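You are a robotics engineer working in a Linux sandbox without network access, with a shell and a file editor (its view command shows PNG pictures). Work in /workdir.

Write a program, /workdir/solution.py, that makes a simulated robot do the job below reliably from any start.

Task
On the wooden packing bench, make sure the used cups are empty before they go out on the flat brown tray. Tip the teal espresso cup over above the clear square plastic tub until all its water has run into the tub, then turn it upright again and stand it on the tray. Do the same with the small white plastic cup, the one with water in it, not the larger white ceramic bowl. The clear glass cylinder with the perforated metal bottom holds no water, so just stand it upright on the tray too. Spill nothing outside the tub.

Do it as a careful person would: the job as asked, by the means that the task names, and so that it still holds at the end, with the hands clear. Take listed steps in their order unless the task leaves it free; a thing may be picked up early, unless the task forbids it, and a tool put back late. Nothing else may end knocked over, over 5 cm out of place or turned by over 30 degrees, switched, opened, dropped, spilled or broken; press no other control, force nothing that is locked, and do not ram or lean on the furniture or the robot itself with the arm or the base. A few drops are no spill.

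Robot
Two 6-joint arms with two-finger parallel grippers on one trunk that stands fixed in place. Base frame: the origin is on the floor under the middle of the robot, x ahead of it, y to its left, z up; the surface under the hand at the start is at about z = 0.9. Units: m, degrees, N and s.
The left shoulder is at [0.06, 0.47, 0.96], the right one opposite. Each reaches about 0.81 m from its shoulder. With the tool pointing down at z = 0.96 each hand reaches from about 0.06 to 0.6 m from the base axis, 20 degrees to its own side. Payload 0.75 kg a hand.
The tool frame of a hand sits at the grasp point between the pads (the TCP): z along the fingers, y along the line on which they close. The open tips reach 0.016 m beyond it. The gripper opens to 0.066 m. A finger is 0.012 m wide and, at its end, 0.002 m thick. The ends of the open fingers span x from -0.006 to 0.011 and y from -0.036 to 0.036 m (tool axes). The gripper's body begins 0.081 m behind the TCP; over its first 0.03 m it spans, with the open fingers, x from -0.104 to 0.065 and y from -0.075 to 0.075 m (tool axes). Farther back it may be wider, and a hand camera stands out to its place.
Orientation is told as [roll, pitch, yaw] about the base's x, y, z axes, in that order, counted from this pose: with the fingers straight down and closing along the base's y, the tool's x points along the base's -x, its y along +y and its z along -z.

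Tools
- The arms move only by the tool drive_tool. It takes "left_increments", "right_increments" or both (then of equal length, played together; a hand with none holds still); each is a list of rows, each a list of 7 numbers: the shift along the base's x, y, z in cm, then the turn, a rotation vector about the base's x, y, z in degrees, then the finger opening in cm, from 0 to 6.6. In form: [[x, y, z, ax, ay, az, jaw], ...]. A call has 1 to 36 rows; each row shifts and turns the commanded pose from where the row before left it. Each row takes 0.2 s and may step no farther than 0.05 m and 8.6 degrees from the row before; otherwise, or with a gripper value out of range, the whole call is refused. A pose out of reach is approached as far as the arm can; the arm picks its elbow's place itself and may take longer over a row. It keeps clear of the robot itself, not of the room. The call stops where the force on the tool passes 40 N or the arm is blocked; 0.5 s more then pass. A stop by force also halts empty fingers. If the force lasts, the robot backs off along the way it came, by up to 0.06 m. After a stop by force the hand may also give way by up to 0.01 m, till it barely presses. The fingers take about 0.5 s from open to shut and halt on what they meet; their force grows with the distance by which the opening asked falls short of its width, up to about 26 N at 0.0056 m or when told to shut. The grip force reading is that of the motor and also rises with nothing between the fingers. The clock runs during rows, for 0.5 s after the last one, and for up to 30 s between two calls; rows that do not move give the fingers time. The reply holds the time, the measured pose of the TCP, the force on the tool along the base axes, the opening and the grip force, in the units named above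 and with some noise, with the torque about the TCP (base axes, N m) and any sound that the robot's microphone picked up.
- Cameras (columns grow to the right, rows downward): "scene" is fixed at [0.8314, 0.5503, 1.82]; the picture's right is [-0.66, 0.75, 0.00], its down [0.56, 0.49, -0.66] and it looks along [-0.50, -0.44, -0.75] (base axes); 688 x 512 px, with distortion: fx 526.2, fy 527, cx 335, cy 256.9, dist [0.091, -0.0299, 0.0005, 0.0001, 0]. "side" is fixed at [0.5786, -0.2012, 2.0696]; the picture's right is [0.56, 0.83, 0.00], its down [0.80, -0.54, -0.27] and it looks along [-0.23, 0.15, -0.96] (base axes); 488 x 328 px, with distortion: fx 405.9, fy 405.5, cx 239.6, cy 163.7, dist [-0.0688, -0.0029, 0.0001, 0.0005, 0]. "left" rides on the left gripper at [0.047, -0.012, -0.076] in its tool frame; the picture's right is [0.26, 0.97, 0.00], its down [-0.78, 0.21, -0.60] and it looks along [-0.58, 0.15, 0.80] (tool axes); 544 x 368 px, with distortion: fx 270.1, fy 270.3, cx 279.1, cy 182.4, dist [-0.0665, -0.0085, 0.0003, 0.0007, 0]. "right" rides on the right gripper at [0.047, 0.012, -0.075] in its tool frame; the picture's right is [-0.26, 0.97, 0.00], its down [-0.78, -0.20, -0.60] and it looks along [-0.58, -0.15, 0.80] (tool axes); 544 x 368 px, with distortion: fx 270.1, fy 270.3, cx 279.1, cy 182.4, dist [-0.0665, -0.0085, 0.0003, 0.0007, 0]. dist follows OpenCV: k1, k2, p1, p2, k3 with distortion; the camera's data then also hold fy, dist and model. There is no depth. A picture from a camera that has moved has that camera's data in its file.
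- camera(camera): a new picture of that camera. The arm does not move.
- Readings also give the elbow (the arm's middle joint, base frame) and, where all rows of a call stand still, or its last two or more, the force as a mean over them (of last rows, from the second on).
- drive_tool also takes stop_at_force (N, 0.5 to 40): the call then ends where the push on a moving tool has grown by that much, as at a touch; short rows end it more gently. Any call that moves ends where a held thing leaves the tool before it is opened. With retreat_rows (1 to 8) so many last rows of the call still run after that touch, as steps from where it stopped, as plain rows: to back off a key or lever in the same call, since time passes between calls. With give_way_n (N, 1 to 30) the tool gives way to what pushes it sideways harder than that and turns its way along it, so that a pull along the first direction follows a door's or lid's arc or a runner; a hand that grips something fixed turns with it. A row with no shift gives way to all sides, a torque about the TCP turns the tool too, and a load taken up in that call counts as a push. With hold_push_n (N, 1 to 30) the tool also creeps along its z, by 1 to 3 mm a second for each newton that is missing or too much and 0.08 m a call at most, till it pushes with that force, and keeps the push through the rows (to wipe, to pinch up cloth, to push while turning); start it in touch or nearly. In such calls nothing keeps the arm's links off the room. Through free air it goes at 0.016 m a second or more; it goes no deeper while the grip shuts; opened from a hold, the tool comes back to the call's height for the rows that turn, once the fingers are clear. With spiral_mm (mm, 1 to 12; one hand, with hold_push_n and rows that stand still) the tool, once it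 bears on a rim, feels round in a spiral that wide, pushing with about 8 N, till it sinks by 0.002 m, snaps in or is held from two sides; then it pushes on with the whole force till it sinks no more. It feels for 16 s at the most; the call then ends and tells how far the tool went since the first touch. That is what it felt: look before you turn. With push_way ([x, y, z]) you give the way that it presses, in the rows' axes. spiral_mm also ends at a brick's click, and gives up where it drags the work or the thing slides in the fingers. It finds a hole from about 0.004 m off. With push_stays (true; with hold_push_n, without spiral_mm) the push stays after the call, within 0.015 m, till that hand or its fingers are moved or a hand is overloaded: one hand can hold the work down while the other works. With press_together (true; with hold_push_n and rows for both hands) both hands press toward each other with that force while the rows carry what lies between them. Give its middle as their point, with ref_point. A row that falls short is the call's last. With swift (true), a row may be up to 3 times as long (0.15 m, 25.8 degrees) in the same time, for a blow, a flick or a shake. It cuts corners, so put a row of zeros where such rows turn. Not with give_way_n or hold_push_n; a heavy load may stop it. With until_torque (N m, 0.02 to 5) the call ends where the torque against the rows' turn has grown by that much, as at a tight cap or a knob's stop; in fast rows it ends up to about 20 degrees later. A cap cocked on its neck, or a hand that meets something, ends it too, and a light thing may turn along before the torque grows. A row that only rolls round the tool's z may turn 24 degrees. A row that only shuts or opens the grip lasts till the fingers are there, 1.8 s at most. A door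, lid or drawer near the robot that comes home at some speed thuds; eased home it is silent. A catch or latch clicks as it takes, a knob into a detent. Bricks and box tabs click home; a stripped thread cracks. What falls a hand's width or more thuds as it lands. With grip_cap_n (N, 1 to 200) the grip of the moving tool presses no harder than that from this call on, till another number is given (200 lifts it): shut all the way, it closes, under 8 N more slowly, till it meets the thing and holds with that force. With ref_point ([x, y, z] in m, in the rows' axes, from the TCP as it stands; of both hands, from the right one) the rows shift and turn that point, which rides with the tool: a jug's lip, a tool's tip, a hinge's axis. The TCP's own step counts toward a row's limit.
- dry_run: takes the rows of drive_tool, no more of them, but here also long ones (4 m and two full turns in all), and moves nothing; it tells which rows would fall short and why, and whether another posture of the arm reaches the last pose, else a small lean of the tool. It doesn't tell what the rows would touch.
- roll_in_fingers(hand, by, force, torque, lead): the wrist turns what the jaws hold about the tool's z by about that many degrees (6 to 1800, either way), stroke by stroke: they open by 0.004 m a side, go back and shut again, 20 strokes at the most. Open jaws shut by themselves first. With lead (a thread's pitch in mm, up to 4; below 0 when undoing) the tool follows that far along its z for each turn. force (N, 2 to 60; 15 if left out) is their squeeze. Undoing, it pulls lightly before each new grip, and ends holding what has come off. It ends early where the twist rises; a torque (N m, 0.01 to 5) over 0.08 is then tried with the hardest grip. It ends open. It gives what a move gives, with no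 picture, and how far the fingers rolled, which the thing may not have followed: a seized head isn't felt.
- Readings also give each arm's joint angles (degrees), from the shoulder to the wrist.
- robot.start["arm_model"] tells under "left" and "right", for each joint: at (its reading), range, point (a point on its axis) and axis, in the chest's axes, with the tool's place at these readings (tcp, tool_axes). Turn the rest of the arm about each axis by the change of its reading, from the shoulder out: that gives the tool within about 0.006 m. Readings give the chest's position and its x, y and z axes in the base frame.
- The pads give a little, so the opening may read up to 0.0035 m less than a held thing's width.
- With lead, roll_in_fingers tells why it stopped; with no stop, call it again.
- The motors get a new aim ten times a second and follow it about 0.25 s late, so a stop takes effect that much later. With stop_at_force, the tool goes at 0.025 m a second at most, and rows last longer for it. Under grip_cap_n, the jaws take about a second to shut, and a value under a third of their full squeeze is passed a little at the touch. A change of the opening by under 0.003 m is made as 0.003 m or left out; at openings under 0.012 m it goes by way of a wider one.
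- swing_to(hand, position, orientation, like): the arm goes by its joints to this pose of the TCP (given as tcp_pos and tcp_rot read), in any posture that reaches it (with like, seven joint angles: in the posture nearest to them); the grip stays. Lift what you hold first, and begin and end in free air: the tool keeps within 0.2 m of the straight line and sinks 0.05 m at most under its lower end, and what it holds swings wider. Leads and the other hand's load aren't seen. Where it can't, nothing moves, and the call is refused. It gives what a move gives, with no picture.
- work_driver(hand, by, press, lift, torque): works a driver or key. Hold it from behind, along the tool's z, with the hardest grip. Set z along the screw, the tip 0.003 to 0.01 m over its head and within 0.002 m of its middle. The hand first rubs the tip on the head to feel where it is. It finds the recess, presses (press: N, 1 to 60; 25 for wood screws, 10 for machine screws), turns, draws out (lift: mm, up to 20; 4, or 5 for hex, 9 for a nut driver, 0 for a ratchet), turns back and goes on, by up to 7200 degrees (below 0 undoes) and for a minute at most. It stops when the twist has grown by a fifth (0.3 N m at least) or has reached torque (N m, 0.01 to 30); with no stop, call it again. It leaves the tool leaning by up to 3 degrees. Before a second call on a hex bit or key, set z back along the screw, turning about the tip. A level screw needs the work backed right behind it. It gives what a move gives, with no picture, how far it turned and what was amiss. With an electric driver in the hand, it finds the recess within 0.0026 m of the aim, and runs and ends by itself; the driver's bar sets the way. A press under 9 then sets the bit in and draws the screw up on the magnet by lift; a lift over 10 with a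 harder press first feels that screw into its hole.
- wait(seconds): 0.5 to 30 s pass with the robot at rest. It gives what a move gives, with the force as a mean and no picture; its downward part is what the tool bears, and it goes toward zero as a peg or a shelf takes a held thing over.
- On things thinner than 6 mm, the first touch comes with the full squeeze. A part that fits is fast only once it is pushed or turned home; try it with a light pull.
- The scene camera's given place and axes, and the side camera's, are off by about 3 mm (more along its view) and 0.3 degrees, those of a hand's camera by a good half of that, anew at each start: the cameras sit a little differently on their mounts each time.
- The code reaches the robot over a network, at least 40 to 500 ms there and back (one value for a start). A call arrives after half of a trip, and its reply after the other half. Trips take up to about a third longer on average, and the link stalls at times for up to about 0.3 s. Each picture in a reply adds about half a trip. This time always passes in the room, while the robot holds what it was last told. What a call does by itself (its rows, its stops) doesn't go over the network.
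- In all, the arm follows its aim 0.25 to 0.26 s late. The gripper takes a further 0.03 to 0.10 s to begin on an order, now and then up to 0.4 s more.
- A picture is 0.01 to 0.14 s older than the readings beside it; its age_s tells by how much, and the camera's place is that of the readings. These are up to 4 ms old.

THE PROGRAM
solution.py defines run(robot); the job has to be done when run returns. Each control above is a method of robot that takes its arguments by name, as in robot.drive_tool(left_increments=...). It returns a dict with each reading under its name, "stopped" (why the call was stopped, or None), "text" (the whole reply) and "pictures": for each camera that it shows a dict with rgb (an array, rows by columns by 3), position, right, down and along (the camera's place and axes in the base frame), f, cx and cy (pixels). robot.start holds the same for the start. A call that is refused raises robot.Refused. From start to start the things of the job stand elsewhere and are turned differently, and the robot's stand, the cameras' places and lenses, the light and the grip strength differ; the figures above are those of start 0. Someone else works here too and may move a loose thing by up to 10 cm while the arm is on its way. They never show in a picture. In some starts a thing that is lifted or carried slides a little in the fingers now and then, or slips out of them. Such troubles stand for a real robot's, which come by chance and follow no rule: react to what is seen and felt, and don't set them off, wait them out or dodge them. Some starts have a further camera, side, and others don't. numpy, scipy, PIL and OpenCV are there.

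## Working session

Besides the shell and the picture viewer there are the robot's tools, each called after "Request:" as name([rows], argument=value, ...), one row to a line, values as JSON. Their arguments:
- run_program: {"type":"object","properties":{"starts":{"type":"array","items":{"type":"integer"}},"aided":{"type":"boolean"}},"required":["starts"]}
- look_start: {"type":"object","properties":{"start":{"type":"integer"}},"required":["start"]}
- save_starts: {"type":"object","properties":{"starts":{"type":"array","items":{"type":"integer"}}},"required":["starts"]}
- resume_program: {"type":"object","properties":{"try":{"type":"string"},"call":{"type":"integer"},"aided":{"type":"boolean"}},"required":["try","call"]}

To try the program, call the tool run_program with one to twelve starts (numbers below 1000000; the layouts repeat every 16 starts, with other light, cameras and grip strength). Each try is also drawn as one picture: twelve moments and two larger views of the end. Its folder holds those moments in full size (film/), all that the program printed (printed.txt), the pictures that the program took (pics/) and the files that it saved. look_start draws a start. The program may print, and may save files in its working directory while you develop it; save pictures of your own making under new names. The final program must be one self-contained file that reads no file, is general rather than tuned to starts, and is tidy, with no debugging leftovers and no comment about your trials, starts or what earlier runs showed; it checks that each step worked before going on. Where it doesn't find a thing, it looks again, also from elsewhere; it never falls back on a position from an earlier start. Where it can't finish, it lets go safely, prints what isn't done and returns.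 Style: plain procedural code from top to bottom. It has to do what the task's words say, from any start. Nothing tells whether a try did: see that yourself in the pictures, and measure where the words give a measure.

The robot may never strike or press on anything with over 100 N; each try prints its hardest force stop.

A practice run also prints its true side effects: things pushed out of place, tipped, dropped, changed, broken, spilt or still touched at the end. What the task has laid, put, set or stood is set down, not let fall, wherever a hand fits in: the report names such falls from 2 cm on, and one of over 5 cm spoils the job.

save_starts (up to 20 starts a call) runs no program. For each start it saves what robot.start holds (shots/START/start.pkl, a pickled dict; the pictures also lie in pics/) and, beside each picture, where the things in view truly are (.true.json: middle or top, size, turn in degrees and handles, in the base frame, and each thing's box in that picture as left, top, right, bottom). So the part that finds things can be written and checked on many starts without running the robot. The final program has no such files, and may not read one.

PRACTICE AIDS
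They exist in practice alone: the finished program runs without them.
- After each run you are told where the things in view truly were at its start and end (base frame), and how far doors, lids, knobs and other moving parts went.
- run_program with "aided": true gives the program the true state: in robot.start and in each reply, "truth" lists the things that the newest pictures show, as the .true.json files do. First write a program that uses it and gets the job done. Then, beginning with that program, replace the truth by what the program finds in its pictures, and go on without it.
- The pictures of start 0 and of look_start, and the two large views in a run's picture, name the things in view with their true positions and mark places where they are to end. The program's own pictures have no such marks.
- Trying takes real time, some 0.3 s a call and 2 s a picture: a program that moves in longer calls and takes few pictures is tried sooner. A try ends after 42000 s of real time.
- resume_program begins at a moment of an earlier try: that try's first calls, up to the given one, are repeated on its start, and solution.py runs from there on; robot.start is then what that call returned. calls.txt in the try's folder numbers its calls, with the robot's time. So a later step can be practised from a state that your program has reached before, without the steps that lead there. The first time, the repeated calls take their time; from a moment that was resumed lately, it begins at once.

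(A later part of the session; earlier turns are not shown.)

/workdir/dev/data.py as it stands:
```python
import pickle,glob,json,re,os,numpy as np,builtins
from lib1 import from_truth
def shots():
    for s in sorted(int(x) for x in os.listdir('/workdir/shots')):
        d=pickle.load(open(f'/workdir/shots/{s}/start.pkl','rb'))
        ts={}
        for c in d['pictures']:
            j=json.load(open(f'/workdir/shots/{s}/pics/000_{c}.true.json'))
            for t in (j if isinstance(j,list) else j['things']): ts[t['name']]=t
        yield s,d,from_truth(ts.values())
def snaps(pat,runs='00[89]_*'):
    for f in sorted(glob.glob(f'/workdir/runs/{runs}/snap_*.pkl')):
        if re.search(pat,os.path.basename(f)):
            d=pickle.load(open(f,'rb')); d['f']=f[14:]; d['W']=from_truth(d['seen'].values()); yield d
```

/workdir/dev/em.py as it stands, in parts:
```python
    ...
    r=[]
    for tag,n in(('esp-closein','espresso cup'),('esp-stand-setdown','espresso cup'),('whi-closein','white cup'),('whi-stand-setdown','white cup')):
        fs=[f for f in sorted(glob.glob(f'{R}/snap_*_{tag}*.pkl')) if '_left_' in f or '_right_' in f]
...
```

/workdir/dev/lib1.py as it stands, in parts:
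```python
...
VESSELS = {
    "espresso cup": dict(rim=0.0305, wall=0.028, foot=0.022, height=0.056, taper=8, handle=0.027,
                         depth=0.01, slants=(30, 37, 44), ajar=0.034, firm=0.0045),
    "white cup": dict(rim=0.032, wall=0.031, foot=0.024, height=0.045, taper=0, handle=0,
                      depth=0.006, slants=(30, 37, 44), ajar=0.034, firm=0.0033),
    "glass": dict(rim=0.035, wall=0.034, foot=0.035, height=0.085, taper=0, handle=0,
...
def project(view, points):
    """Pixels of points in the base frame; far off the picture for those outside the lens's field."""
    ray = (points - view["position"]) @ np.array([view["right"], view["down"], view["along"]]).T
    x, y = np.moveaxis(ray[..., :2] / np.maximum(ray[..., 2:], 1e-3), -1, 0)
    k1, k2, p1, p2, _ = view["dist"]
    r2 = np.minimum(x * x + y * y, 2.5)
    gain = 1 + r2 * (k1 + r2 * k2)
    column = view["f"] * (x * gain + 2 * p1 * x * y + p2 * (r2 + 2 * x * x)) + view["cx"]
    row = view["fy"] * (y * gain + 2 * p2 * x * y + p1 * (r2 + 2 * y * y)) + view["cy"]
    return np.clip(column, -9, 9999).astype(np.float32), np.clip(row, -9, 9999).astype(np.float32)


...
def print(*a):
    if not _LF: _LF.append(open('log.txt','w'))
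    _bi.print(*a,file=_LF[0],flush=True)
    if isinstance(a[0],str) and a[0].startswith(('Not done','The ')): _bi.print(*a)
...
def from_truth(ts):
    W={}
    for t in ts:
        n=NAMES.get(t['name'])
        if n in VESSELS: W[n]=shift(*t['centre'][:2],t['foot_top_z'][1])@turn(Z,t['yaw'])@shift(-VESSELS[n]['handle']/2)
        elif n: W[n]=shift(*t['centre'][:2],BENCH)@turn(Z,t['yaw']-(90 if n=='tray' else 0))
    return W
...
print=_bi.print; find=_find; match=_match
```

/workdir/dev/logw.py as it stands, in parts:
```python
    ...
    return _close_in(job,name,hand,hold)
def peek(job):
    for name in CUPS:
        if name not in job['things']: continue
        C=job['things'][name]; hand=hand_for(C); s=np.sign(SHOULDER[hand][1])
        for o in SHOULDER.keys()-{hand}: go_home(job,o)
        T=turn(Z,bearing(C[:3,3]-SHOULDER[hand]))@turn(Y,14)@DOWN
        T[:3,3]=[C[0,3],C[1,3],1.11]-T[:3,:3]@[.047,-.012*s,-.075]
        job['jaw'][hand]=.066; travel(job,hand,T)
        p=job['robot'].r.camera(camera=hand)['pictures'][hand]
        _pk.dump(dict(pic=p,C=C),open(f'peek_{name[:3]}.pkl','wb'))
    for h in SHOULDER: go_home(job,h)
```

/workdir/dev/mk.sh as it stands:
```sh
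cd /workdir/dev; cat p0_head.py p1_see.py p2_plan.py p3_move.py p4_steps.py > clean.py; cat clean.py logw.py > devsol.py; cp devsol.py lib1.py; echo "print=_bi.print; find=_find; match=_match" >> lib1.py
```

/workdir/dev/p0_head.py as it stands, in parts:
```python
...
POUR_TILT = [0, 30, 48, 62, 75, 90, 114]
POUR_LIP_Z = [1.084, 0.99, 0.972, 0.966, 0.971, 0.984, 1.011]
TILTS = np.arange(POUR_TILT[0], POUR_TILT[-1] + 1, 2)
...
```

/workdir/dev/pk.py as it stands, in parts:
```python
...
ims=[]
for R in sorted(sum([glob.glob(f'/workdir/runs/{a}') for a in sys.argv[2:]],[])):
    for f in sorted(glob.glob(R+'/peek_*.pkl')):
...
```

View /workdir/dev/m1.png

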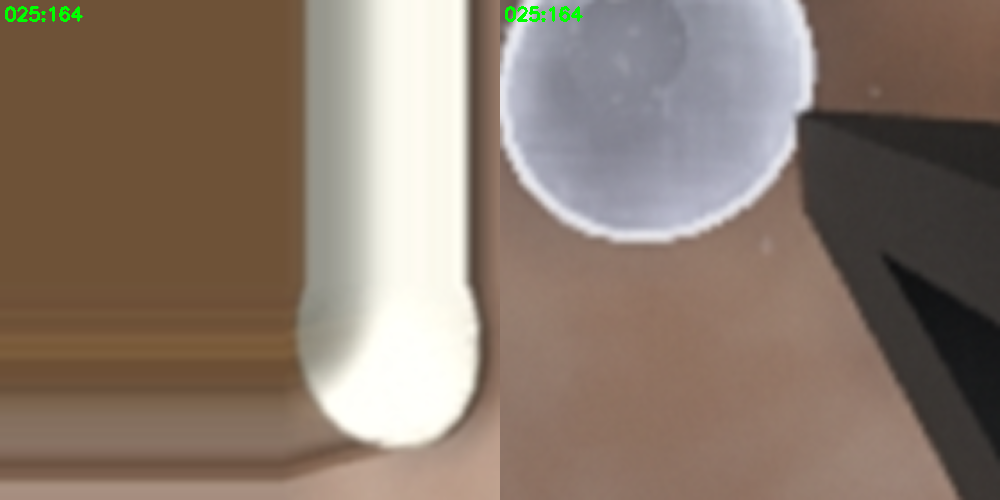

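```bash
cd /workdir/dev; cat ../runs/025_start164/log.txt | cut -c1-250; python3 - <<'E'
import pickle,cv2,numpy as np
ims=[pickle.load(open(f'/workdir/runs/025_start164/peek_{n}.pkl','rb'))['pic']['rgb'][...,::-1] for n in('esp','whi')]
cv2.imwrite('m1.png',cv2.resize(np.hstack(ims),None,fx=1.5,fy=1.5,interpolation=cv2.INTER_CUBIC))
E
```

```text
1  rows13S t 75.4 left [0.526, 0.3707, 1.1113] [1.3, 4.5, -16.9] lag [ 72. 352.  85.] F [1.1, -0.3, 4.1] gap 0.0657 [12.7, 39.0, 0.0, 19.9, -2.0, 125.5, -5.4]  ['left hand out of reach, approached as far as the arm can: row 6 (row 6: joint 5 at its e
2 gohome rows6S t 77.9 left [0.3031, 0.4655, 1.1558] [0.0, 1.9, -0.9] lag [4. 1. 4.] F [12.6, -1.0, 8.1] gap 0.0657 [1.0, -18.0, 0.0, 90.2, 0.0, 109.7, 0.1]  
3  rows9S t 80.3 right [0.4256, -0.1438, 1.0517] [-1.0, 12.0, 38.2] lag [-26. -63.  26.] F [-15.4, -14.3, -7.7] gap 0.0657 [41.8, 46.2, 0.0, 19.7, -0.3, 126.2, 3.3]  ['right hand out of reach, approached as far as the arm can: row 7 (row 7: joint 5 a
4 gohome rows8S t 83.2 right [0.3008, -0.4698, 1.145] [-0.1, 1.8, 0.6] lag [-0.  4. -8.] F [2.1, 1.2, -7.4] gap 0.0657 [0.1, -19.0, 0.0, 93.3, -0.1, 107.6, -0.5]  
```

View /workdir/dev/m1.png

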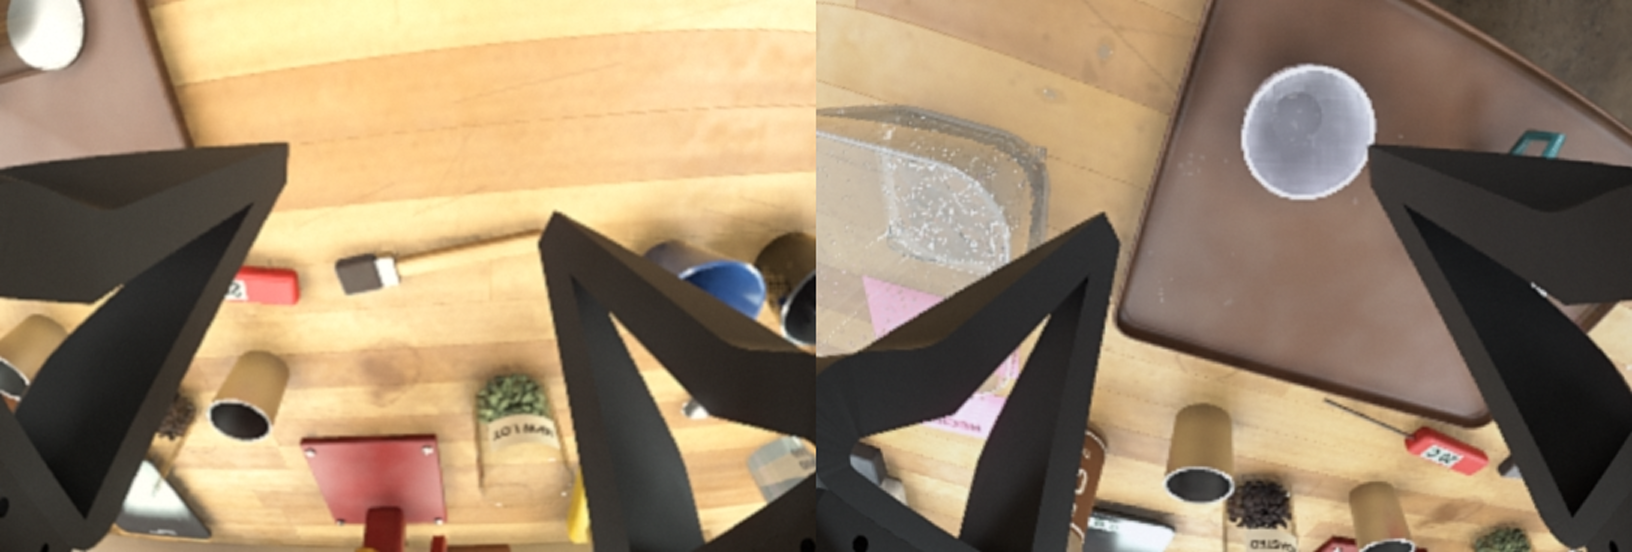

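```bash
cd /workdir/dev; head -c 600 dp.py; echo; grep -H -E "^DRAIN_ROWS|^POUR_TILT" ../runs/0*_start{0,2,10,100,108,112,130,160}/solution.py 2>/dev/null | cut -c9-120; cat > em2.py <<'E'
# bottoms of cups after set-down, only views that show the bottom
from data import *
from lib1 import *
import sys
tag,n={'whi':('whi-stand','white cup'),'esp':('esp-stand','espresso cup')}[sys.argv[1]]
ims=[]
for R in sorted(sum([glob.glob(f'/workdir/runs/{a}') for a in sys.argv[2:]],[])):
    best=None
    for f in sorted(glob.glob(f'{R}/snap_*.pkl')):
        if not('_left_' in f or '_right_' in f) or tag not in f: continue
        d=pickle.load(open(f,'rb')); p=d['pic']; T=from_truth(d['seen'].values()).get(n)
        if T is None or T[2,3]>.965: continue
        c=T[:3,3]-[0,0,VESSELS[n]['height']-.004]; v=np.array(p['position'])-c; el=np.degrees(np.arctan2(v[2],np.hypot(*v[:2])))
        u,w=project(p,c)
        if 0<u<544 and 5<w<368 and(best is None or el>best[0]): best=(el,p,T)
    if best:
        el,p,T=best; u,v=project(p,T[:3,3]-[0,0,.02])
        im=cv2.resize(cv2.getRectSubPix(np.ascontiguousarray(p['rgb'][...,::-1]),(150,150),(float(u),float(v))),(260,260),interpolation=cv2.INTER_CUBIC)
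        cv2.putText(im,R[14:].replace('_start',':')+' %d'%el,(4,20),0,.6,(0,255,0),2); ims.append((el,im))
print(len(ims)); ims=[i for _,i in sorted(ims,key=lambda x:-x[0])[:24]]; ims+=[0*ims[0]]*(-len(ims)%6)
cv2.imwrite('m1.png',np.vstack([np.hstack(ims[i:i+6]) for i in range(0,len(ims),6)]))
E
python3 em2.py whi '0[012]*'
```

```text
# clearance to the tub at each pour tilt, best heading, for slant/depth/lip; and raise needed for the present clearance
from data import *
from lib1 import *
import lib1
tub={'tub':shift(.45,-.2,BENCH)}; H=np.arange(0,90,7.5)
for n in CUPS:
  for lip in (120,90):
    for sl,dep in((22,.013),(30,.012),(44,.01)):
        VESSELS[n].update(slants=(sl,),depth=dep); hold=pinch(n,1,sl,180.); B=loaded_balls(n,hold)
        T=pouring(n,hold,lip,tub['tub'],H,np.array(POUR_TILT)[:,None]); c=clearance(T,B,tub)
        up=np.arange(0,.08,.002); cu=np.array([clearance(shift(z=u)@T,B,tub).max(1) for u in up
012_start0/solution.py:POUR_TILT = [0, 30, 50, 62, 75, 90, 108]
013_start0/solution.py:POUR_TILT = [0, 30, 50, 62, 75, 90, 108]
012_start2/solution.py:POUR_TILT = [0, 30, 50, 62, 75, 90, 108]
009_start10/solution.py:POUR_TILT = [0, 30, 50, 62, 75, 90, 108]
012_start10/solution.py:POUR_TILT = [0, 30, 50, 62, 75, 90, 108]
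013_start10/solution.py:POUR_TILT = [0, 30, 50, 62, 75, 90, 108]
016_start10/solution.py:POUR_TILT = [0, 30, 48, 62, 75, 90, 114]
016_start10/solution.py:DRAIN_ROWS = 2
014_start100/solution.py:POUR_TILT = [0, 30, 48, 62, 75, 90, 108]
015_start108/solution.py:POUR_TILT = [0, 30, 48, 62, 75, 90, 108]
015_start108/solution.py:DRAIN_ROWS = 2
016_start112/solution.py:POUR_TILT = [0, 30, 48, 62, 75, 90, 114]
016_start112/solution.py:DRAIN_ROWS = 2
017_start130/solution.py:POUR_TILT = [0, 30, 48, 62, 75, 90, 114]
017_start130/solution.py:DRAIN_ROWS = 2
022_start160/solution.py:POUR_TILT = [0, 30, 48, 62, 75, 90, 112]
022_start160/solution.py:DRAIN_ROWS = 2
023_start160/solution.py:POUR_TILT = [0, 30, 48, 62, 75, 90, 114]
023_start160/solution.py:DRAIN_ROWS = 2
024_start160/solution.py:POUR_TILT = [0, 30, 48, 62, 75, 90, 114]
024_start160/solution.py:DRAIN_ROWS = 2
61
```

View /workdir/dev/m1.png

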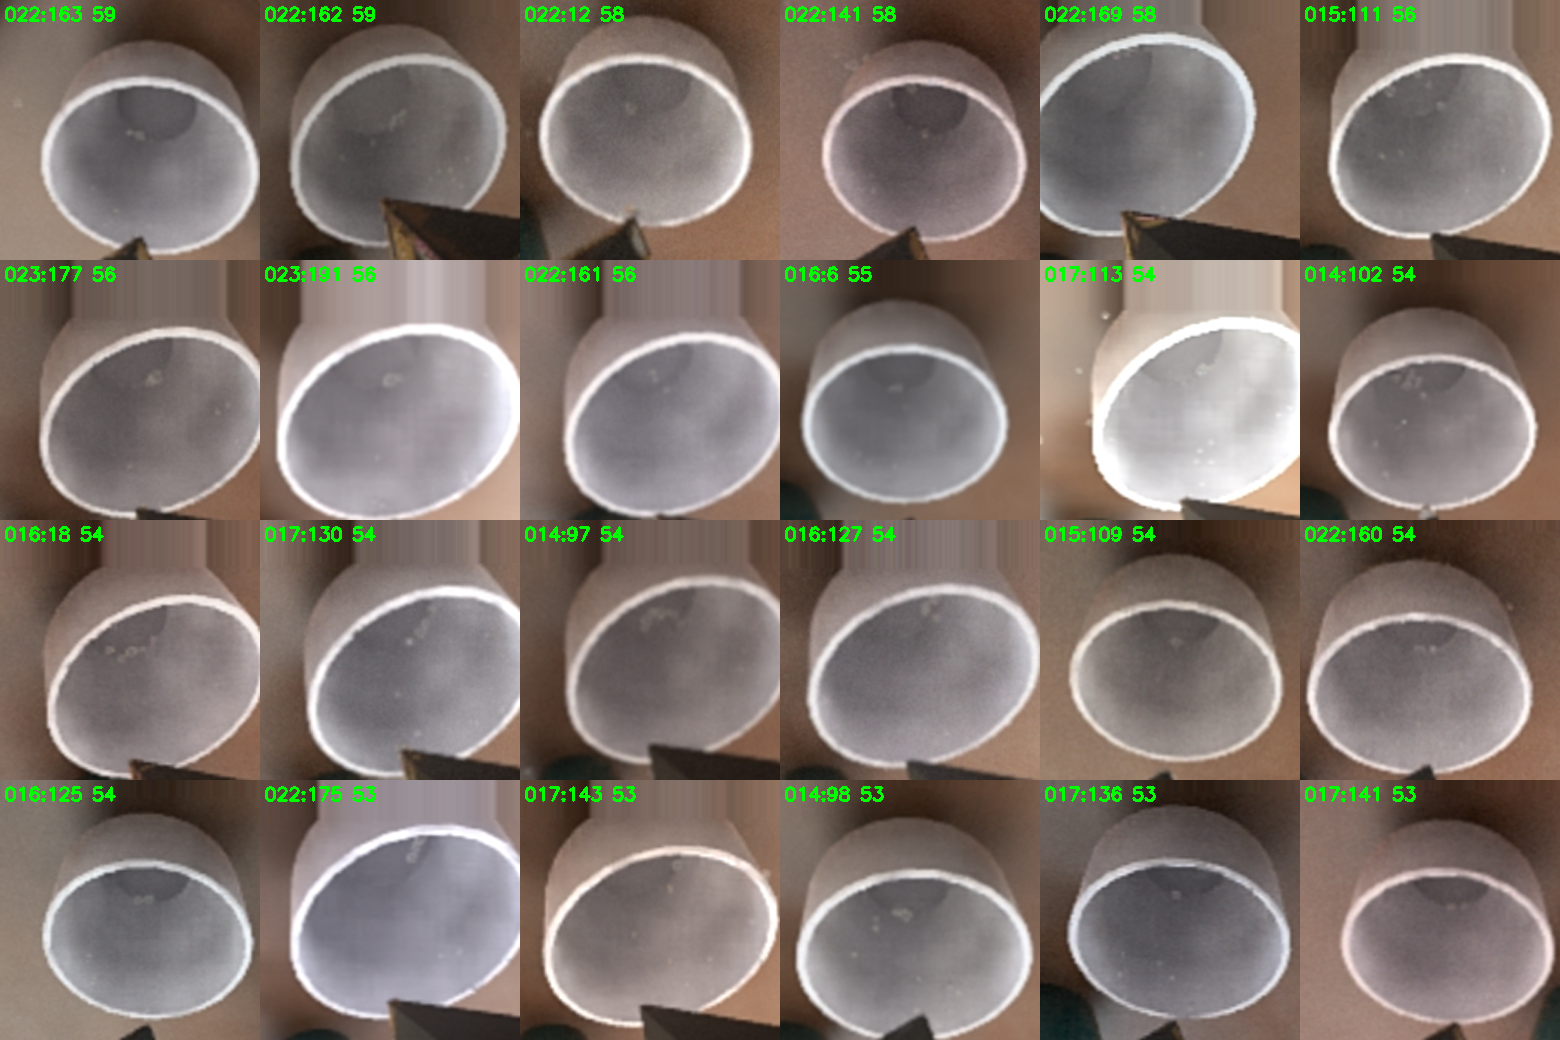

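```bash
cd /workdir/dev; cat tp.py; python3 tp.py | cut -c1-130 > /tmp/a.txt; sed -i 's/POUR_TILT = \[0, 30, 48, 62, 75, 90, 114\]/POUR_TILT = [0, 30, 48, 62, 75, 90, 118]/; s/0.984, 1.011\]/0.984, 1.015]/' p0_head.py; sh mk.sh; python3 tp.py | cut -c1-130 > /tmp/b.txt; paste -d'\n' /tmp/a.txt /tmp/b.txt | sed 's/ stand [0-9]* r[0-9.]* c[0-9]* m[0-9]*//g' | cut -c1-95
```

```text
from data import *
from lib1 import *
import sys,time
S=[int(a) for a in sys.argv[1:]] or range(16)
def reach(h,T): return np.linalg.norm(T[...,:3,3]-HAND*T[...,:3,2]-SHOULDER[h],axis=-1).max()
for s,d,W in shots():
    if s not in S: continue
    t0=time.time(); out=[]
    todo=list(VESSELS)
    for n in VESSELS:
        todo.remove(n); h=hand_for(W[n]); full=n!='glass'; kf=[nearest_spot(k,W) for k in todo]
        hold,lip=plan_pinch(h,n,W,full,kf,[]); O={k:v for k,v in W.items() if k!=n}; G=W[n]@hold
        sl=np.degrees(np.arccos(-hold[2,2])); txt=f"{n[:3]} sl{sl:.0f} r{reach(h,G@shift(z=-.065)):.2f} c{clearance(G,hand_balls(.034),O)*1e3:.0f}"
        if full:
            c,path=plan_pour(h,n,hold,lip,O); txt+=f" pour{lip} {c:.0f} r{reach(h,shift(z=.012)@path):.3f} c{clearance(path,loaded_balls(n,hold),O).min()*1e3:.0f}"
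        c,P=plan_stand(h,n,hold,O,kf); W[n]=P@np.linalg.inv(hold)
        m=TRAY_HALF-abs(local(W['tray'],W[n][:3,3])[:2])-VESSELS[n]['foot']
        out.append(txt+f" stand {c:.0f} r{reach(h,shift(z=.035)@P):.3f} c{clearance(P,loaded_balls(n,hold,.034),O)*1e3:.0f} m{m.min()*1e3:.0f}")
    print(s,' | '.join(out),'%.1fs'%(time.time()-t0))
0 esp sl31 r0.46 c32 pour90 5 r0.574 c25 | whi sl30 r0.32 c85 pour120 4 r0.576 c22 
0 esp sl31 r0.46 c32 pour90 5 r0.574 c25 | whi sl30 r0.32 c85 pour120 5 r0.576 c18 
1 esp sl31 r0.41 c35 pour90 5 r0.552 c19 | whi sl30 r0.40 c37 pour120 3 r0.566 c22 |
1 esp sl31 r0.41 c35 pour90 5 r0.554 c18 | whi sl30 r0.40 c37 pour120 4 r0.566 c18 |
2 esp sl31 r0.35 c90 pour120 2 r0.519 c26 | whi sl30 r0.40 c37 pour120 1 r0.529 c21 
2 esp sl31 r0.35 c90 pour120 2 r0.519 c22 | whi sl30 r0.40 c37 pour120 2 r0.529 c17 
3 esp sl31 r0.32 c90 pour120 6 r0.577 c23 | whi sl30 r0.44 c75 pour120 2 r0.548 c22 
3 esp sl31 r0.32 c90 pour120 7 r0.577 c22 | whi sl30 r0.44 c75 pour120 3 r0.548 c18 
4 esp sl31 r0.32 c120 pour90 3 r0.565 c27 | whi sl30 r0.44 c87 pour120 4 r0.567 c22
4 esp sl31 r0.32 c120 pour90 3 r0.565 c27 | whi sl30 r0.44 c87 pour120 4 r0.567 c19
5 esp sl31 r0.31 c79 pour120 4 r0.567 c25 | whi sl30 r0.39 c35 pour120 1 r0.521 c22 
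5 esp sl31 r0.27 c104 pour90 3 r0.528 c22 | whi sl30 r0.39 c35 pour120 2 r0.521 c19 
6 esp sl31 r0.26 c81 pour120 3 r0.531 c25 | whi sl30 r0.32 c36 pour120 1 r0.509 c22 
6 esp sl31 r0.26 c81 pour120 3 r0.531 c22 | whi sl30 r0.32 c36 pour120 2 r0.509 c19 
7 esp sl45 r0.25 c130 pour90 5 r0.567 c23 | whi sl37 r0.39 c56 pour120 3 r0.568 c29
7 esp sl45 r0.25 c130 pour90 5 r0.567 c23 | whi sl37 r0.39 c56 pour120 3 r0.568 c26
8 esp sl31 r0.29 c31 pour120 3 r0.534 c24 | whi sl30 r0.27 c34 pour120 1 r0.510 c22 
8 esp sl31 r0.29 c31 pour120 4 r0.534 c22 | whi sl30 r0.27 c34 pour120 2 r0.510 c19 
9 esp sl31 r0.30 c38 pour120 2 r0.536 c26 | whi sl30 r0.44 c41 pour120 1 r0.519 c22 
9 esp sl31 r0.30 c38 pour120 2 r0.536 c22 | whi sl30 r0.44 c41 pour120 2 r0.519 c18 
10 esp sl31 r0.42 c34 pour120 1 r0.497 c26 | whi sl30 r0.36 c40 pour120 1 r0.504 c22
10 esp sl31 r0.42 c34 pour120 2 r0.497 c23 | whi sl30 r0.36 c40 pour120 2 r0.504 c19
11 esp sl31 r0.44 c37 pour90 5 r0.567 c22 | whi sl30 r0.34 c44 pour120 4 r0.570 c22
11 esp sl31 r0.44 c37 pour90 5 r0.567 c22 | whi sl30 r0.34 c44 pour120 4 r0.570 c18
12 esp sl31 r0.28 c128 pour120 2 r0.531 c26 | whi sl30 r0.33 c40 pour120 1 r0.510 c22
12 esp sl31 r0.28 c128 pour120 3 r0.531 c23 | whi sl30 r0.33 c40 pour120 2 r0.510 c19
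13 esp sl31 r0.31 c89 pour120 4 r0.536 c22 | whi sl30 r0.43 c49 pour120 1 r0.524 c22
13 esp sl31 r0.31 c89 pour120 5 r0.536 c22 | whi sl30 r0.43 c49 pour120 2 r0.524 c18
14 esp sl31 r0.32 c55 pour120 3 r0.528 c25 | whi sl30 r0.38 c37 pour120 1 r0.506 c22
14 esp sl31 r0.32 c55 pour120 3 r0.528 c22 | whi sl30 r0.38 c37 pour120 2 r0.506 c19
15 esp sl38 r0.33 c59 pour120 2 r0.541 c26 | whi sl30 r0.40 c32 pour120 2 r0.548 c22
15 esp sl38 r0.33 c59 pour120 2 r0.541 c26 | whi sl30 r0.40 c32 pour120 3 r0.548 c19
```

```bash
cd /workdir/dev; sed -i 's/0.984, 1.015\]/0.984, 1.019]/' p0_head.py; python3 - <<'E'
s=open('logw.py').read(); open('logw.py','w').write(s[:s.index('def peek')])
E
sh mk.sh; python3 tp.py | cut -c1-130 | sed 's/ stand [0-9]* r[0-9.]* c[0-9]* m[0-9]*//g' | cut -c1-85; cp devsol.py ../solution.py; python3 mock.py 0 1 7
```

```text
0 esp sl31 r0.46 c32 pour90 5 r0.574 c25 | whi sl30 r0.32 c85 pour120 4 r0.576 c21 
1 esp sl31 r0.41 c35 pour90 5 r0.554 c18 | whi sl30 r0.40 c37 pour120 4 r0.566 c21 |
2 esp sl31 r0.35 c90 pour120 2 r0.519 c24 | whi sl30 r0.40 c37 pour120 2 r0.529 c20 
3 esp sl31 r0.32 c90 pour120 6 r0.577 c23 | whi sl30 r0.44 c75 pour120 2 r0.548 c21 
4 esp sl31 r0.32 c120 pour90 3 r0.565 c27 | whi sl30 r0.44 c87 pour120 4 r0.567 c21
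5 esp sl31 r0.31 c79 pour120 5 r0.567 c24 | whi sl30 r0.39 c35 pour120 1 r0.521 c21 
6 esp sl31 r0.26 c81 pour120 3 r0.531 c25 | whi sl30 r0.32 c36 pour120 1 r0.509 c21 
7 esp sl45 r0.25 c130 pour90 5 r0.567 c23 | whi sl37 r0.39 c56 pour120 3 r0.568 c29
8 esp sl31 r0.29 c31 pour120 3 r0.534 c24 | whi sl30 r0.27 c34 pour120 1 r0.510 c21 
9 esp sl31 r0.30 c38 pour120 2 r0.536 c25 | whi sl30 r0.44 c41 pour120 1 r0.519 c21 
10 esp sl31 r0.42 c34 pour120 2 r0.497 c25 | whi sl30 r0.36 c40 pour120 1 r0.504 c21
11 esp sl31 r0.44 c37 pour90 5 r0.567 c22 | whi sl30 r0.34 c44 pour120 4 r0.570 c21
12 esp sl31 r0.28 c128 pour120 3 r0.531 c25 | whi sl30 r0.33 c40 pour120 1 r0.510 c21
13 esp sl31 r0.31 c89 pour120 4 r0.536 c22 | whi sl30 r0.43 c49 pour120 1 r0.524 c21
14 esp sl31 r0.32 c55 pour120 3 r0.528 c24 | whi sl30 r0.38 c37 pour120 1 r0.506 c21
15 esp sl38 r0.33 c59 pour120 2 r0.541 c26 | whi sl30 r0.40 c32 pour120 2 r0.548 c21
0 robot s 71 calls 18 cpu 0.8 [('espresso cup', 14), ('white cup', 40)]  []
1 robot s 68 calls 18 cpu 0.7 [('espresso cup', 12), ('white cup', 36)]  []
7 robot s 69 calls 18 cpu 0.8 [('espresso cup', 12), ('white cup', 37)]  []
```

Request:
run_program(starts=[192,193,195,196,198,199,200,202,203,205,206,207], aided=true)

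```text
start 192: the program ran to its end; ended at 77 s after 32 calls; force stops 0; side effects: none; picture: runs/026_start192/film.png
truly, at the start (base frame, m): espresso cup middle [0.282, -0.254, 0.928], turned 96.0 degrees; food tub middle [0.463, -0.11, 0.947], turned 90.0 degrees; serving tray middle [0.38, 0.17, 0.908], turned 90.0 degrees; powder measure middle [0.402, -0.35, 0.923], turned -29.0 degrees; grounds cylinder middle [0.41, 0.53, 0.942], turned 100.0 degrees; passed stamp middle [0.55, -0.375, 0.935], turned -90.0 degrees; bench brush middle [0.55, 0.52, 0.907], turned -82.0 degrees; probe thermometer middle [0.549, 0.293, 0.909], turned -100.0 degrees; decaf stamp middle [0.55, -0.3, 0.935], turned -90.0 degrees; cupping bowl middle [0.58, 0.71, 0.931], turned -90.0 degrees; ink pad middle [0.67, -0.42, 0.908], turned -90.0 degrees
truly, at the end (base frame, m): espresso cup middle [0.408, 0.05, 0.932], turned -130.0 degrees; food tub middle [0.463, -0.11, 0.947], turned 90.0 degrees; serving tray middle [0.381, 0.172, 0.908], turned 90.0 degrees; powder measure middle [0.297, 0.07, 0.927], turned 39.0 degrees; grounds cylinder middle [0.335, 0.259, 0.946], turned 70.0 degrees; bench brush middle [0.55, 0.52, 0.907], turned -82.0 degrees; passed stamp middle [0.55, -0.375, 0.935], turned -90.0 degrees; probe thermometer middle [0.549, 0.293, 0.909], turned -100.0 degrees; decaf stamp middle [0.55, -0.3, 0.935], turned -90.0 degrees; cupping bowl middle [0.58, 0.71, 0.931], turned -90.0 degrees; ink pad middle [0.67, -0.42, 0.908], turned -90.0 degrees
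truly, parts that move: kitchen scale tare button slides from 0 (shut) to 2 (open) mm: -0 at the start, -0 to -0 on the way, -0 at the end

start 193: the program ran to its end; ended at 67 s after 33 calls; force stops 0; side effects: none; picture: runs/026_start193/film.png
truly, at the start (base frame, m): espresso cup middle [0.513, -0.496, 0.928], turned -80.0 degrees; food tub middle [0.546, -0.265, 0.947], turned 90.0 degrees; serving tray middle [0.48, 0.02, 0.908], turned 90.0 degrees; powder measure middle [0.518, -0.396, 0.923], turned 5.0 degrees; grounds cylinder middle [0.46, 0.374, 0.942], turned 91.0 degrees; decaf stamp middle [0.65, -0.45, 0.935], turned -90.0 degrees; passed stamp middle [0.65, -0.525, 0.935], turned -90.0 degrees; bench brush middle [0.65, 0.37, 0.907], turned -82.0 degrees
truly, at the end (base frame, m): espresso cup middle [0.519, -0.1, 0.932], turned -91.0 degrees; food tub middle [0.546, -0.265, 0.947], turned 91.0 degrees; serving tray middle [0.481, 0.021, 0.908], turned 90.0 degrees; powder measure middle [0.409, -0.088, 0.927], turned 21.0 degrees; grounds cylinder middle [0.425, 0.107, 0.946], turned 48.0 degrees; decaf stamp middle [0.65, -0.45, 0.935], turned -90.0 degrees; passed stamp middle [0.65, -0.525, 0.935], turned -90.0 degrees; bench brush middle [0.65, 0.37, 0.907], turned -82.0 degrees; cupping bowl middle [0.68, 0.56, 0.931], turned -90.0 degrees
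truly, parts that move: kitchen scale tare button slides from 0 (shut) to 2 (open) mm: -0 at the start, -0 to -0 on the way, -0 at the end

start 195: the program ran to its end; ended at 67 s after 33 calls; force stops 0; side effects: none; picture: runs/026_start195/film.png
truly, at the start (base frame, m): espresso cup middle [0.439, -0.403, 0.928], turned 72.0 degrees; food tub middle [0.49, -0.2, 0.947], turned 90.0 degrees; serving tray middle [0.48, 0.07, 0.908], turned 90.0 degrees; powder measure middle [0.577, -0.453, 0.923], turned 19.0 degrees; grounds cylinder middle [0.419, 0.402, 0.942], turned 69.0 degrees; passed stamp middle [0.65, -0.475, 0.935], turned -90.0 degrees; decaf stamp middle [0.65, -0.4, 0.935], turned -90.0 degrees; bench brush middle [0.65, 0.42, 0.907], turned -82.0 degrees
truly, at the end (base frame, m): espresso cup middle [0.403, 0.061, 0.932], turned 119.0 degrees; food tub middle [0.49, -0.2, 0.947], turned 90.0 degrees; serving tray middle [0.48, 0.07, 0.908], turned 90.0 degrees; powder measure middle [0.402, -0.046, 0.927], turned 73.0 degrees; grounds cylinder middle [0.467, 0.16, 0.946], turned 52.0 degrees; passed stamp middle [0.65, -0.475, 0.935], turned -90.0 degrees; decaf stamp middle [0.65, -0.4, 0.935], turned -90.0 degrees; bench brush middle [0.65, 0.42, 0.907], turned -82.0 degrees
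truly, parts that move: kitchen scale tare button slides from 0 (shut) to 2 (open) mm: -0 at the start, -0 to -0 on the way, -0 at the end; print key slides from 0 (shut) to 3 (open) mm: -0 at the start, -0 to -0 on the way, -0 at the end

start 196: the program ran to its end; ended at 68 s after 32 calls; force stops 0; side effects: none; picture: runs/026_start196/film.png
truly, at the start (base frame, m): espresso cup middle [0.395, -0.461, 0.928], turned 162.0 degrees; food tub middle [0.55, -0.274, 0.947], turned 4.0 degrees; serving tray middle [0.48, 0.02, 0.908], turned 90.0 degrees; powder measure middle [0.575, -0.488, 0.923], turned 25.0 degrees; grounds cylinder middle [0.496, 0.275, 0.942], turned 43.0 degrees; decaf stamp middle [0.65, -0.45, 0.935], turned -90.0 degrees; passed stamp middle [0.65, -0.525, 0.935], turned -90.0 degrees; bench brush middle [0.65, 0.37, 0.907], turned -82.0 degrees
truly, at the end (base frame, m): espresso cup middle [0.405, 0.035, 0.932], turned -166.0 degrees; food tub middle [0.55, -0.274, 0.947], turned 4.0 degrees; serving tray middle [0.48, 0.02, 0.908], turned 90.0 degrees; powder measure middle [0.444, -0.073, 0.927], turned 51.0 degrees; grounds cylinder middle [0.446, 0.126, 0.946], turned 38.0 degrees; decaf stamp middle [0.65, -0.45, 0.935], turned -90.0 degrees; passed stamp middle [0.65, -0.525, 0.935], turned -90.0 degrees; bench brush middle [0.65, 0.37, 0.907], turned -82.0 degrees; cupping bowl middle [0.68, 0.56, 0.931], turned -90.0 degrees
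truly, parts that move: kitchen scale tare button slides from 0 (shut) to 2 (open) mm: -0 at the start, -0 to -0 on the way, -0 at the end; print key slides from 0 (shut) to 3 (open) mm: -0 at the start, -0 to -0 on the way, -0 at the end

start 198: the program ran to its end; ended at 70 s after 34 calls; force stops 0; side effects: none; picture: runs/026_start198/film.png
truly, at the start (base frame, m): espresso cup middle [0.32, -0.52, 0.928], turned -57.0 degrees; food tub middle [0.417, -0.261, 0.947], turned 176.0 degrees; serving tray middle [0.38, 0.02, 0.908], turned 90.0 degrees; powder measure middle [0.428, -0.481, 0.923], turned 53.0 degrees; grounds cylinder middle [0.307, 0.405, 0.942], turned -126.0 degrees; decaf stamp middle [0.55, -0.45, 0.935], turned -90.0 degrees; passed stamp middle [0.55, -0.525, 0.935], turned -90.0 degrees; bench brush middle [0.55, 0.37, 0.907], turned -82.0 degrees; cupping bowl middle [0.58, 0.56, 0.931], turned -90.0 degrees; cupping bowl middle [0.58, 0.665, 0.931], turned -90.0 degrees; index card middle [0.58, -0.29, 0.901], turned -87.0 degrees; ink pad middle [0.67, -0.57, 0.908], turned -90.0 degrees
truly, at the end (base frame, m): espresso cup middle [0.421, -0.097, 0.932], turned -67.0 degrees; food tub middle [0.417, -0.261, 0.947], turned 176.0 degrees; serving tray middle [0.38, 0.02, 0.908], turned 90.0 degrees; powder measure middle [0.314, -0.082, 0.927], turned 111.0 degrees; grounds cylinder middle [0.342, 0.115, 0.946], turned -162.0 degrees; decaf stamp middle [0.55, -0.45, 0.935], turned -90.0 degrees; passed stamp middle [0.55, -0.525, 0.935], turned -90.0 degrees; bench brush middle [0.55, 0.37, 0.907], turned -82.0 degrees; cupping bowl middle [0.58, 0.56, 0.931], turned -90.0 degrees; cupping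 bowl middle [0.58, 0.665, 0.931], turned -90.0 degrees; index card middle [0.58, -0.29, 0.901], turned -87.0 degrees; ink pad middle [0.67, -0.57, 0.908], turned -90.0 degrees; probe thermometer middle [0.549, 0.143, 0.909], turned -100.0 degrees

start 199: the program ran to its end; ended at 96 s after 40 calls; force stops 0; side effects: none; picture: runs/026_start199/film.png
truly, at the start (base frame, m): espresso cup middle [0.343, -0.276, 0.928], turned -20.0 degrees; food tub middle [0.439, -0.067, 0.947], turned 88.0 degrees; serving tray middle [0.43, 0.22, 0.908], turned 90.0 degrees; powder measure middle [0.487, -0.229, 0.923], turned 68.0 degrees; grounds cylinder middle [0.409, 0.46, 0.942], turned -154.0 degrees; bench brush middle [0.6, 0.57, 0.907], turned -82.0 degrees; probe thermometer middle [0.599, 0.343, 0.909], turned -100.0 degrees; passed stamp middle [0.6, -0.325, 0.935], turned -90.0 degrees; decaf stamp middle [0.6, -0.25, 0.935], turned -90.0 degrees
truly, at the end (base frame, m): espresso cup middle [0.455, 0.111, 0.932], turned -59.0 degrees; food tub middle [0.439, -0.067, 0.947], turned 88.0 degrees; serving tray middle [0.431, 0.222, 0.908], turned 90.0 degrees; powder measure middle [0.341, 0.127, 0.927], turned 86.0 degrees; grounds cylinder middle [0.391, 0.317, 0.946], turned -169.0 degrees; bench brush middle [0.6, 0.57, 0.907], turned -82.0 degrees; probe thermometer middle [0.599, 0.343, 0.909], turned -100.0 degrees; passed stamp middle [0.6, -0.325, 0.935], turned -90.0 degrees; decaf stamp middle [0.6, -0.25, 0.935], turned -90.0 degrees

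start 200: the program ran to its end; ended at 72 s after 32 calls; force stops 0; side effects: none; picture: runs/026_start200/film.png
truly, at the start (base frame, m): espresso cup middle [0.381, -0.454, 0.928], turned -84.0 degrees; food tub middle [0.39, -0.2, 0.947], turned 90.0 degrees; serving tray middle [0.38, 0.07, 0.908], turned 90.0 degrees; powder measure middle [0.325, -0.339, 0.923], turned 66.0 degrees; grounds cylinder middle [0.337, 0.452, 0.942], turned -76.0 degrees; passed stamp middle [0.55, -0.475, 0.935], turned -90.0 degrees; decaf stamp middle [0.55, -0.4, 0.935], turned -90.0 degrees; bench brush middle [0.55, 0.42, 0.907], turned -82.0 degrees; cupping bowl middle [0.58, 0.61, 0.931], turned -90.0 degrees; probe thermometer middle [0.549, 0.193, 0.909], turned -100.0 degrees; ink pad middle [0.67, -0.52, 0.908], turned -90.0 degrees; cupping bowl middle [0.58, 0.715, 0.931], turned -90.0 degrees; index card middle [0.58, -0.24, 0.901], turned -87.0 degrees
truly, at the end (base frame, m): espresso cup middle [0.436, -0.037, 0.932], turned -92.0 degrees; food tub middle [0.39, -0.2, 0.947], turned 90.0 degrees; serving tray middle [0.381, 0.071, 0.908], turned 90.0 degrees; powder measure middle [0.319, -0.023, 0.927], turned 79.0 degrees; grounds cylinder middle [0.331, 0.17, 0.946], turned -115.0 degrees; passed stamp middle [0.55, -0.475, 0.935], turned -90.0 degrees; decaf stamp middle [0.55, -0.4, 0.935], turned -90.0 degrees; bench brush middle [0.55, 0.42, 0.907], turned -82.0 degrees; cupping bowl middle [0.58, 0.61, 0.931], turned -90.0 degrees; probe thermometer middle [0.549, 0.193, 0.909], turned -100.0 degrees; ink pad middle [0.67, -0.52, 0.908], turned -90.0 degrees; cupping bowl middle [0.58, 0.715, 0.931], turned -90.0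 degrees; index card middle [0.58, -0.24, 0.901], turned -87.0 degrees
truly, parts that move: kitchen scale tare button slides from 0 (shut) to 2 (open) mm: -0 at the start, -0 to -0 on the way, -0 at the end

start 202: the program ran to its end; ended at 66 s after 33 calls; force stops 0; side effects: none; picture: runs/026_start202/film.png
truly, at the start (base frame, m): espresso cup middle [0.346, -0.501, 0.928], turned -84.0 degrees; food tub middle [0.4, -0.289, 0.947], turned 164.0 degrees; serving tray middle [0.407, 0.003, 0.908], turned -88.0 degrees; powder measure middle [0.47, -0.53, 0.923], turned -53.0 degrees; grounds cylinder middle [0.472, 0.263, 0.942], turned -68.0 degrees; decaf stamp middle [0.6, -0.5, 0.935], turned -90.0 degrees; passed stamp middle [0.6, -0.575, 0.935], turned -90.0 degrees; cupping bowl middle [0.63, 0.51, 0.931], turned -90.0 degrees; bench brush middle [0.6, 0.32, 0.907], turned -82.0 degrees; cupping bowl middle [0.63, 0.615, 0.931], turned -90.0 degrees; index card middle [0.63, -0.34, 0.901], turned -87.0 degrees
truly, at the end (base frame, m): espresso cup middle [0.459, -0.07, 0.932], turned -141.0 degrees; food tub middle [0.4, -0.289, 0.947], turned 164.0 degrees; serving tray middle [0.408, 0.004, 0.908], turned -88.0 degrees; powder measure middle [0.348, -0.1, 0.927], turned 18.0 degrees; grounds cylinder middle [0.358, 0.093, 0.946], turned -87.0 degrees; decaf stamp middle [0.6, -0.5, 0.935], turned -90.0 degrees; passed stamp middle [0.6, -0.575, 0.935], turned -90.0 degrees; cupping bowl middle [0.63, 0.51, 0.931], turned -90.0 degrees; bench brush middle [0.6, 0.32, 0.907], turned -82.0 degrees; index card middle [0.63, -0.34, 0.901], turned -87.0 degrees

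start 203: the program ran to its end; ended at 75 s after 44 calls; force stops 0; side effects: none; picture: runs/026_start203/film.png
truly, at the start (base frame, m): espresso cup middle [0.312, -0.357, 0.928], turned 73.0 degrees; food tub middle [0.448, -0.104, 0.947], turned 98.0 degrees; serving tray middle [0.38, 0.17, 0.908], turned 90.0 degrees; powder measure middle [0.403, -0.252, 0.923], turned 69.0 degrees; grounds cylinder middle [0.32, 0.491, 0.942], turned -43.0 degrees; passed stamp middle [0.55, -0.375, 0.935], turned -90.0 degrees; bench brush middle [0.55, 0.52, 0.907], turned -82.0 degrees; probe thermometer middle [0.549, 0.293, 0.909], turned -100.0 degrees; decaf stamp middle [0.55, -0.3, 0.935], turned -90.0 degrees; cupping bowl middle [0.58, 0.71, 0.931], turned -90.0 degrees; ink pad middle [0.67, -0.42, 0.908], turned -90.0 degrees
truly, at the end (base frame, m): espresso cup middle [0.4, 0.066, 0.932], turned -138.0 degrees; food tub middle [0.448, -0.104, 0.947], turned 98.0 degrees; serving tray middle [0.38, 0.171, 0.908], turned 90.0 degrees; powder measure middle [0.279, 0.073, 0.927], turned 89.0 degrees; grounds cylinder middle [0.334, 0.256, 0.946], turned -66.0 degrees; bench brush middle [0.55, 0.52, 0.907], turned -82.0 degrees; passed stamp middle [0.55, -0.375, 0.935], turned -90.0 degrees; probe thermometer middle [0.549, 0.293, 0.909], turned -100.0 degrees; decaf stamp middle [0.55, -0.3, 0.935], turned -90.0 degrees; cupping bowl middle [0.58, 0.71, 0.931], turned -90.0 degrees; ink pad middle [0.67, -0.42, 0.908], turned -90.0 degrees
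truly, parts that move: kitchen scale tare button slides from 0 (shut) to 2 (open) mm: -0 at the start, -0 to -0 on the way, -0 at the end

start 205: the program ran to its end; ended at 71 s after 33 calls; force stops 0; side effects: none; picture: runs/026_start205/film.png
truly, at the start (base frame, m): espresso cup middle [0.413, -0.466, 0.928], turned 96.0 degrees; food tub middle [0.49, -0.3, 0.947], turned 90.0 degrees; serving tray middle [0.48, -0.03, 0.908], turned 90.0 degrees; powder measure middle [0.554, -0.538, 0.923], turned -55.0 degrees; grounds cylinder middle [0.435, 0.224, 0.942], turned 162.0 degrees; decaf stamp middle [0.65, -0.5, 0.935], turned -90.0 degrees; passed stamp middle [0.65, -0.575, 0.935], turned -90.0 degrees; cupping bowl middle [0.68, 0.51, 0.931], turned -90.0 degrees
truly, at the end (base frame, m): espresso cup middle [0.432, -0.033, 0.932], turned 140.0 degrees; food tub middle [0.49, -0.3, 0.947], turned 90.0 degrees; serving tray middle [0.48, -0.03, 0.908], turned 90.0 degrees; powder measure middle [0.403, -0.141, 0.927], turned 9.0 degrees; grounds cylinder middle [0.411, 0.081, 0.946], turned 106.0 degrees; decaf stamp middle [0.65, -0.5, 0.935], turned -90.0 degrees; passed stamp middle [0.65, -0.575, 0.935], turned -90.0 degrees; cupping bowl middle [0.68, 0.51, 0.931], turned -90.0 degrees

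start 206: the program ran to its end; ended at 69 s after 32 calls; force stops 0; side effects: none; picture: runs/026_start206/film.png
truly, at the start (base frame, m): espresso cup middle [0.393, -0.419, 0.928], turned -27.0 degrees; food tub middle [0.428, -0.277, 0.947], turned 179.0 degrees; serving tray middle [0.43, 0.02, 0.908], turned 90.0 degrees; powder measure middle [0.505, -0.482, 0.923], turned -79.0 degrees; grounds cylinder middle [0.422, 0.311, 0.942], turned 40.0 degrees; decaf stamp middle [0.6, -0.45, 0.935], turned -90.0 degrees; passed stamp middle [0.6, -0.525, 0.935], turned -90.0 degrees; bench brush middle [0.6, 0.37, 0.907], turned -82.0 degrees; cupping bowl middle [0.63, 0.56, 0.931], turned -90.0 degrees; cupping bowl middle [0.63, 0.665, 0.931], turned -90.0 degrees
truly, at the end (base frame, m): espresso cup middle [0.478, -0.084, 0.932], turned -45.0 degrees; food tub middle [0.428, -0.277, 0.947], turned 179.0 degrees; serving tray middle [0.43, 0.02, 0.908], turned 90.0 degrees; powder measure middle [0.367, -0.071, 0.927], turned -7.0 degrees; grounds cylinder middle [0.384, 0.114, 0.946], turned 25.0 degrees; decaf stamp middle [0.6, -0.45, 0.935], turned -90.0 degrees; passed stamp middle [0.6, -0.525, 0.935], turned -90.0 degrees; bench brush middle [0.6, 0.37, 0.907], turned -82.0 degrees; cupping bowl middle [0.63, 0.56, 0.931], turned -90.0 degrees; cupping bowl middle [0.63, 0.665, 0.931], turned -90.0 degrees
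truly, parts that move: print key slides from 0 (shut) to 3 (open) mm: -0 at the start, -0 to -0 on the way, -0 at the end

start 207: the program ran to its end; ended at 76 s after 33 calls; force stops 0; side effects: none; picture: runs/026_start207/film.png
truly, at the start (base frame, m): espresso cup middle [0.387, -0.414, 0.928], turned 143.0 degrees; food tub middle [0.458, -0.153, 0.947], turned -177.0 degrees; serving tray middle [0.4, 0.199, 0.908], turned -91.0 degrees; powder measure middle [0.459, -0.276, 0.923], turned 1.0 degrees; grounds cylinder middle [0.355, 0.458, 0.942], turned -17.0 degrees; passed stamp middle [0.6, -0.425, 0.935], turned -90.0 degrees; bench brush middle [0.6, 0.47, 0.907], turned -82.0 degrees; decaf stamp middle [0.6, -0.35, 0.935], turned -90.0 degrees; probe thermometer middle [0.599, 0.243, 0.909], turned -100.0 degrees; cupping bowl middle [0.63, 0.66, 0.931], turned -90.0 degrees
truly, at the end (base frame, m): espresso cup middle [0.435, 0.079, 0.932], turned -102.0 degrees; food tub middle [0.458, -0.153, 0.947], turned -177.0 degrees; serving tray middle [0.401, 0.201, 0.908], turned -91.0 degrees; powder measure middle [0.325, 0.081, 0.927], turned -6.0 degrees; grounds cylinder middle [0.346, 0.29, 0.946], turned -40.0 degrees; passed stamp middle [0.6, -0.425, 0.935], turned -90.0 degrees; bench brush middle [0.6, 0.47, 0.907], turned -82.0 degrees; decaf stamp middle [0.6, -0.35, 0.935], turned -90.0 degrees; probe thermometer middle [0.599, 0.243, 0.909], turned -100.0 degrees; cupping bowl middle [0.63, 0.66, 0.931], turned -90.0 degrees
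truly, parts that move: kitchen scale tare button slides from 0 (shut) to 2 (open) mm: -0 at the start, -0 to -0 on the way, -0 at the end
```

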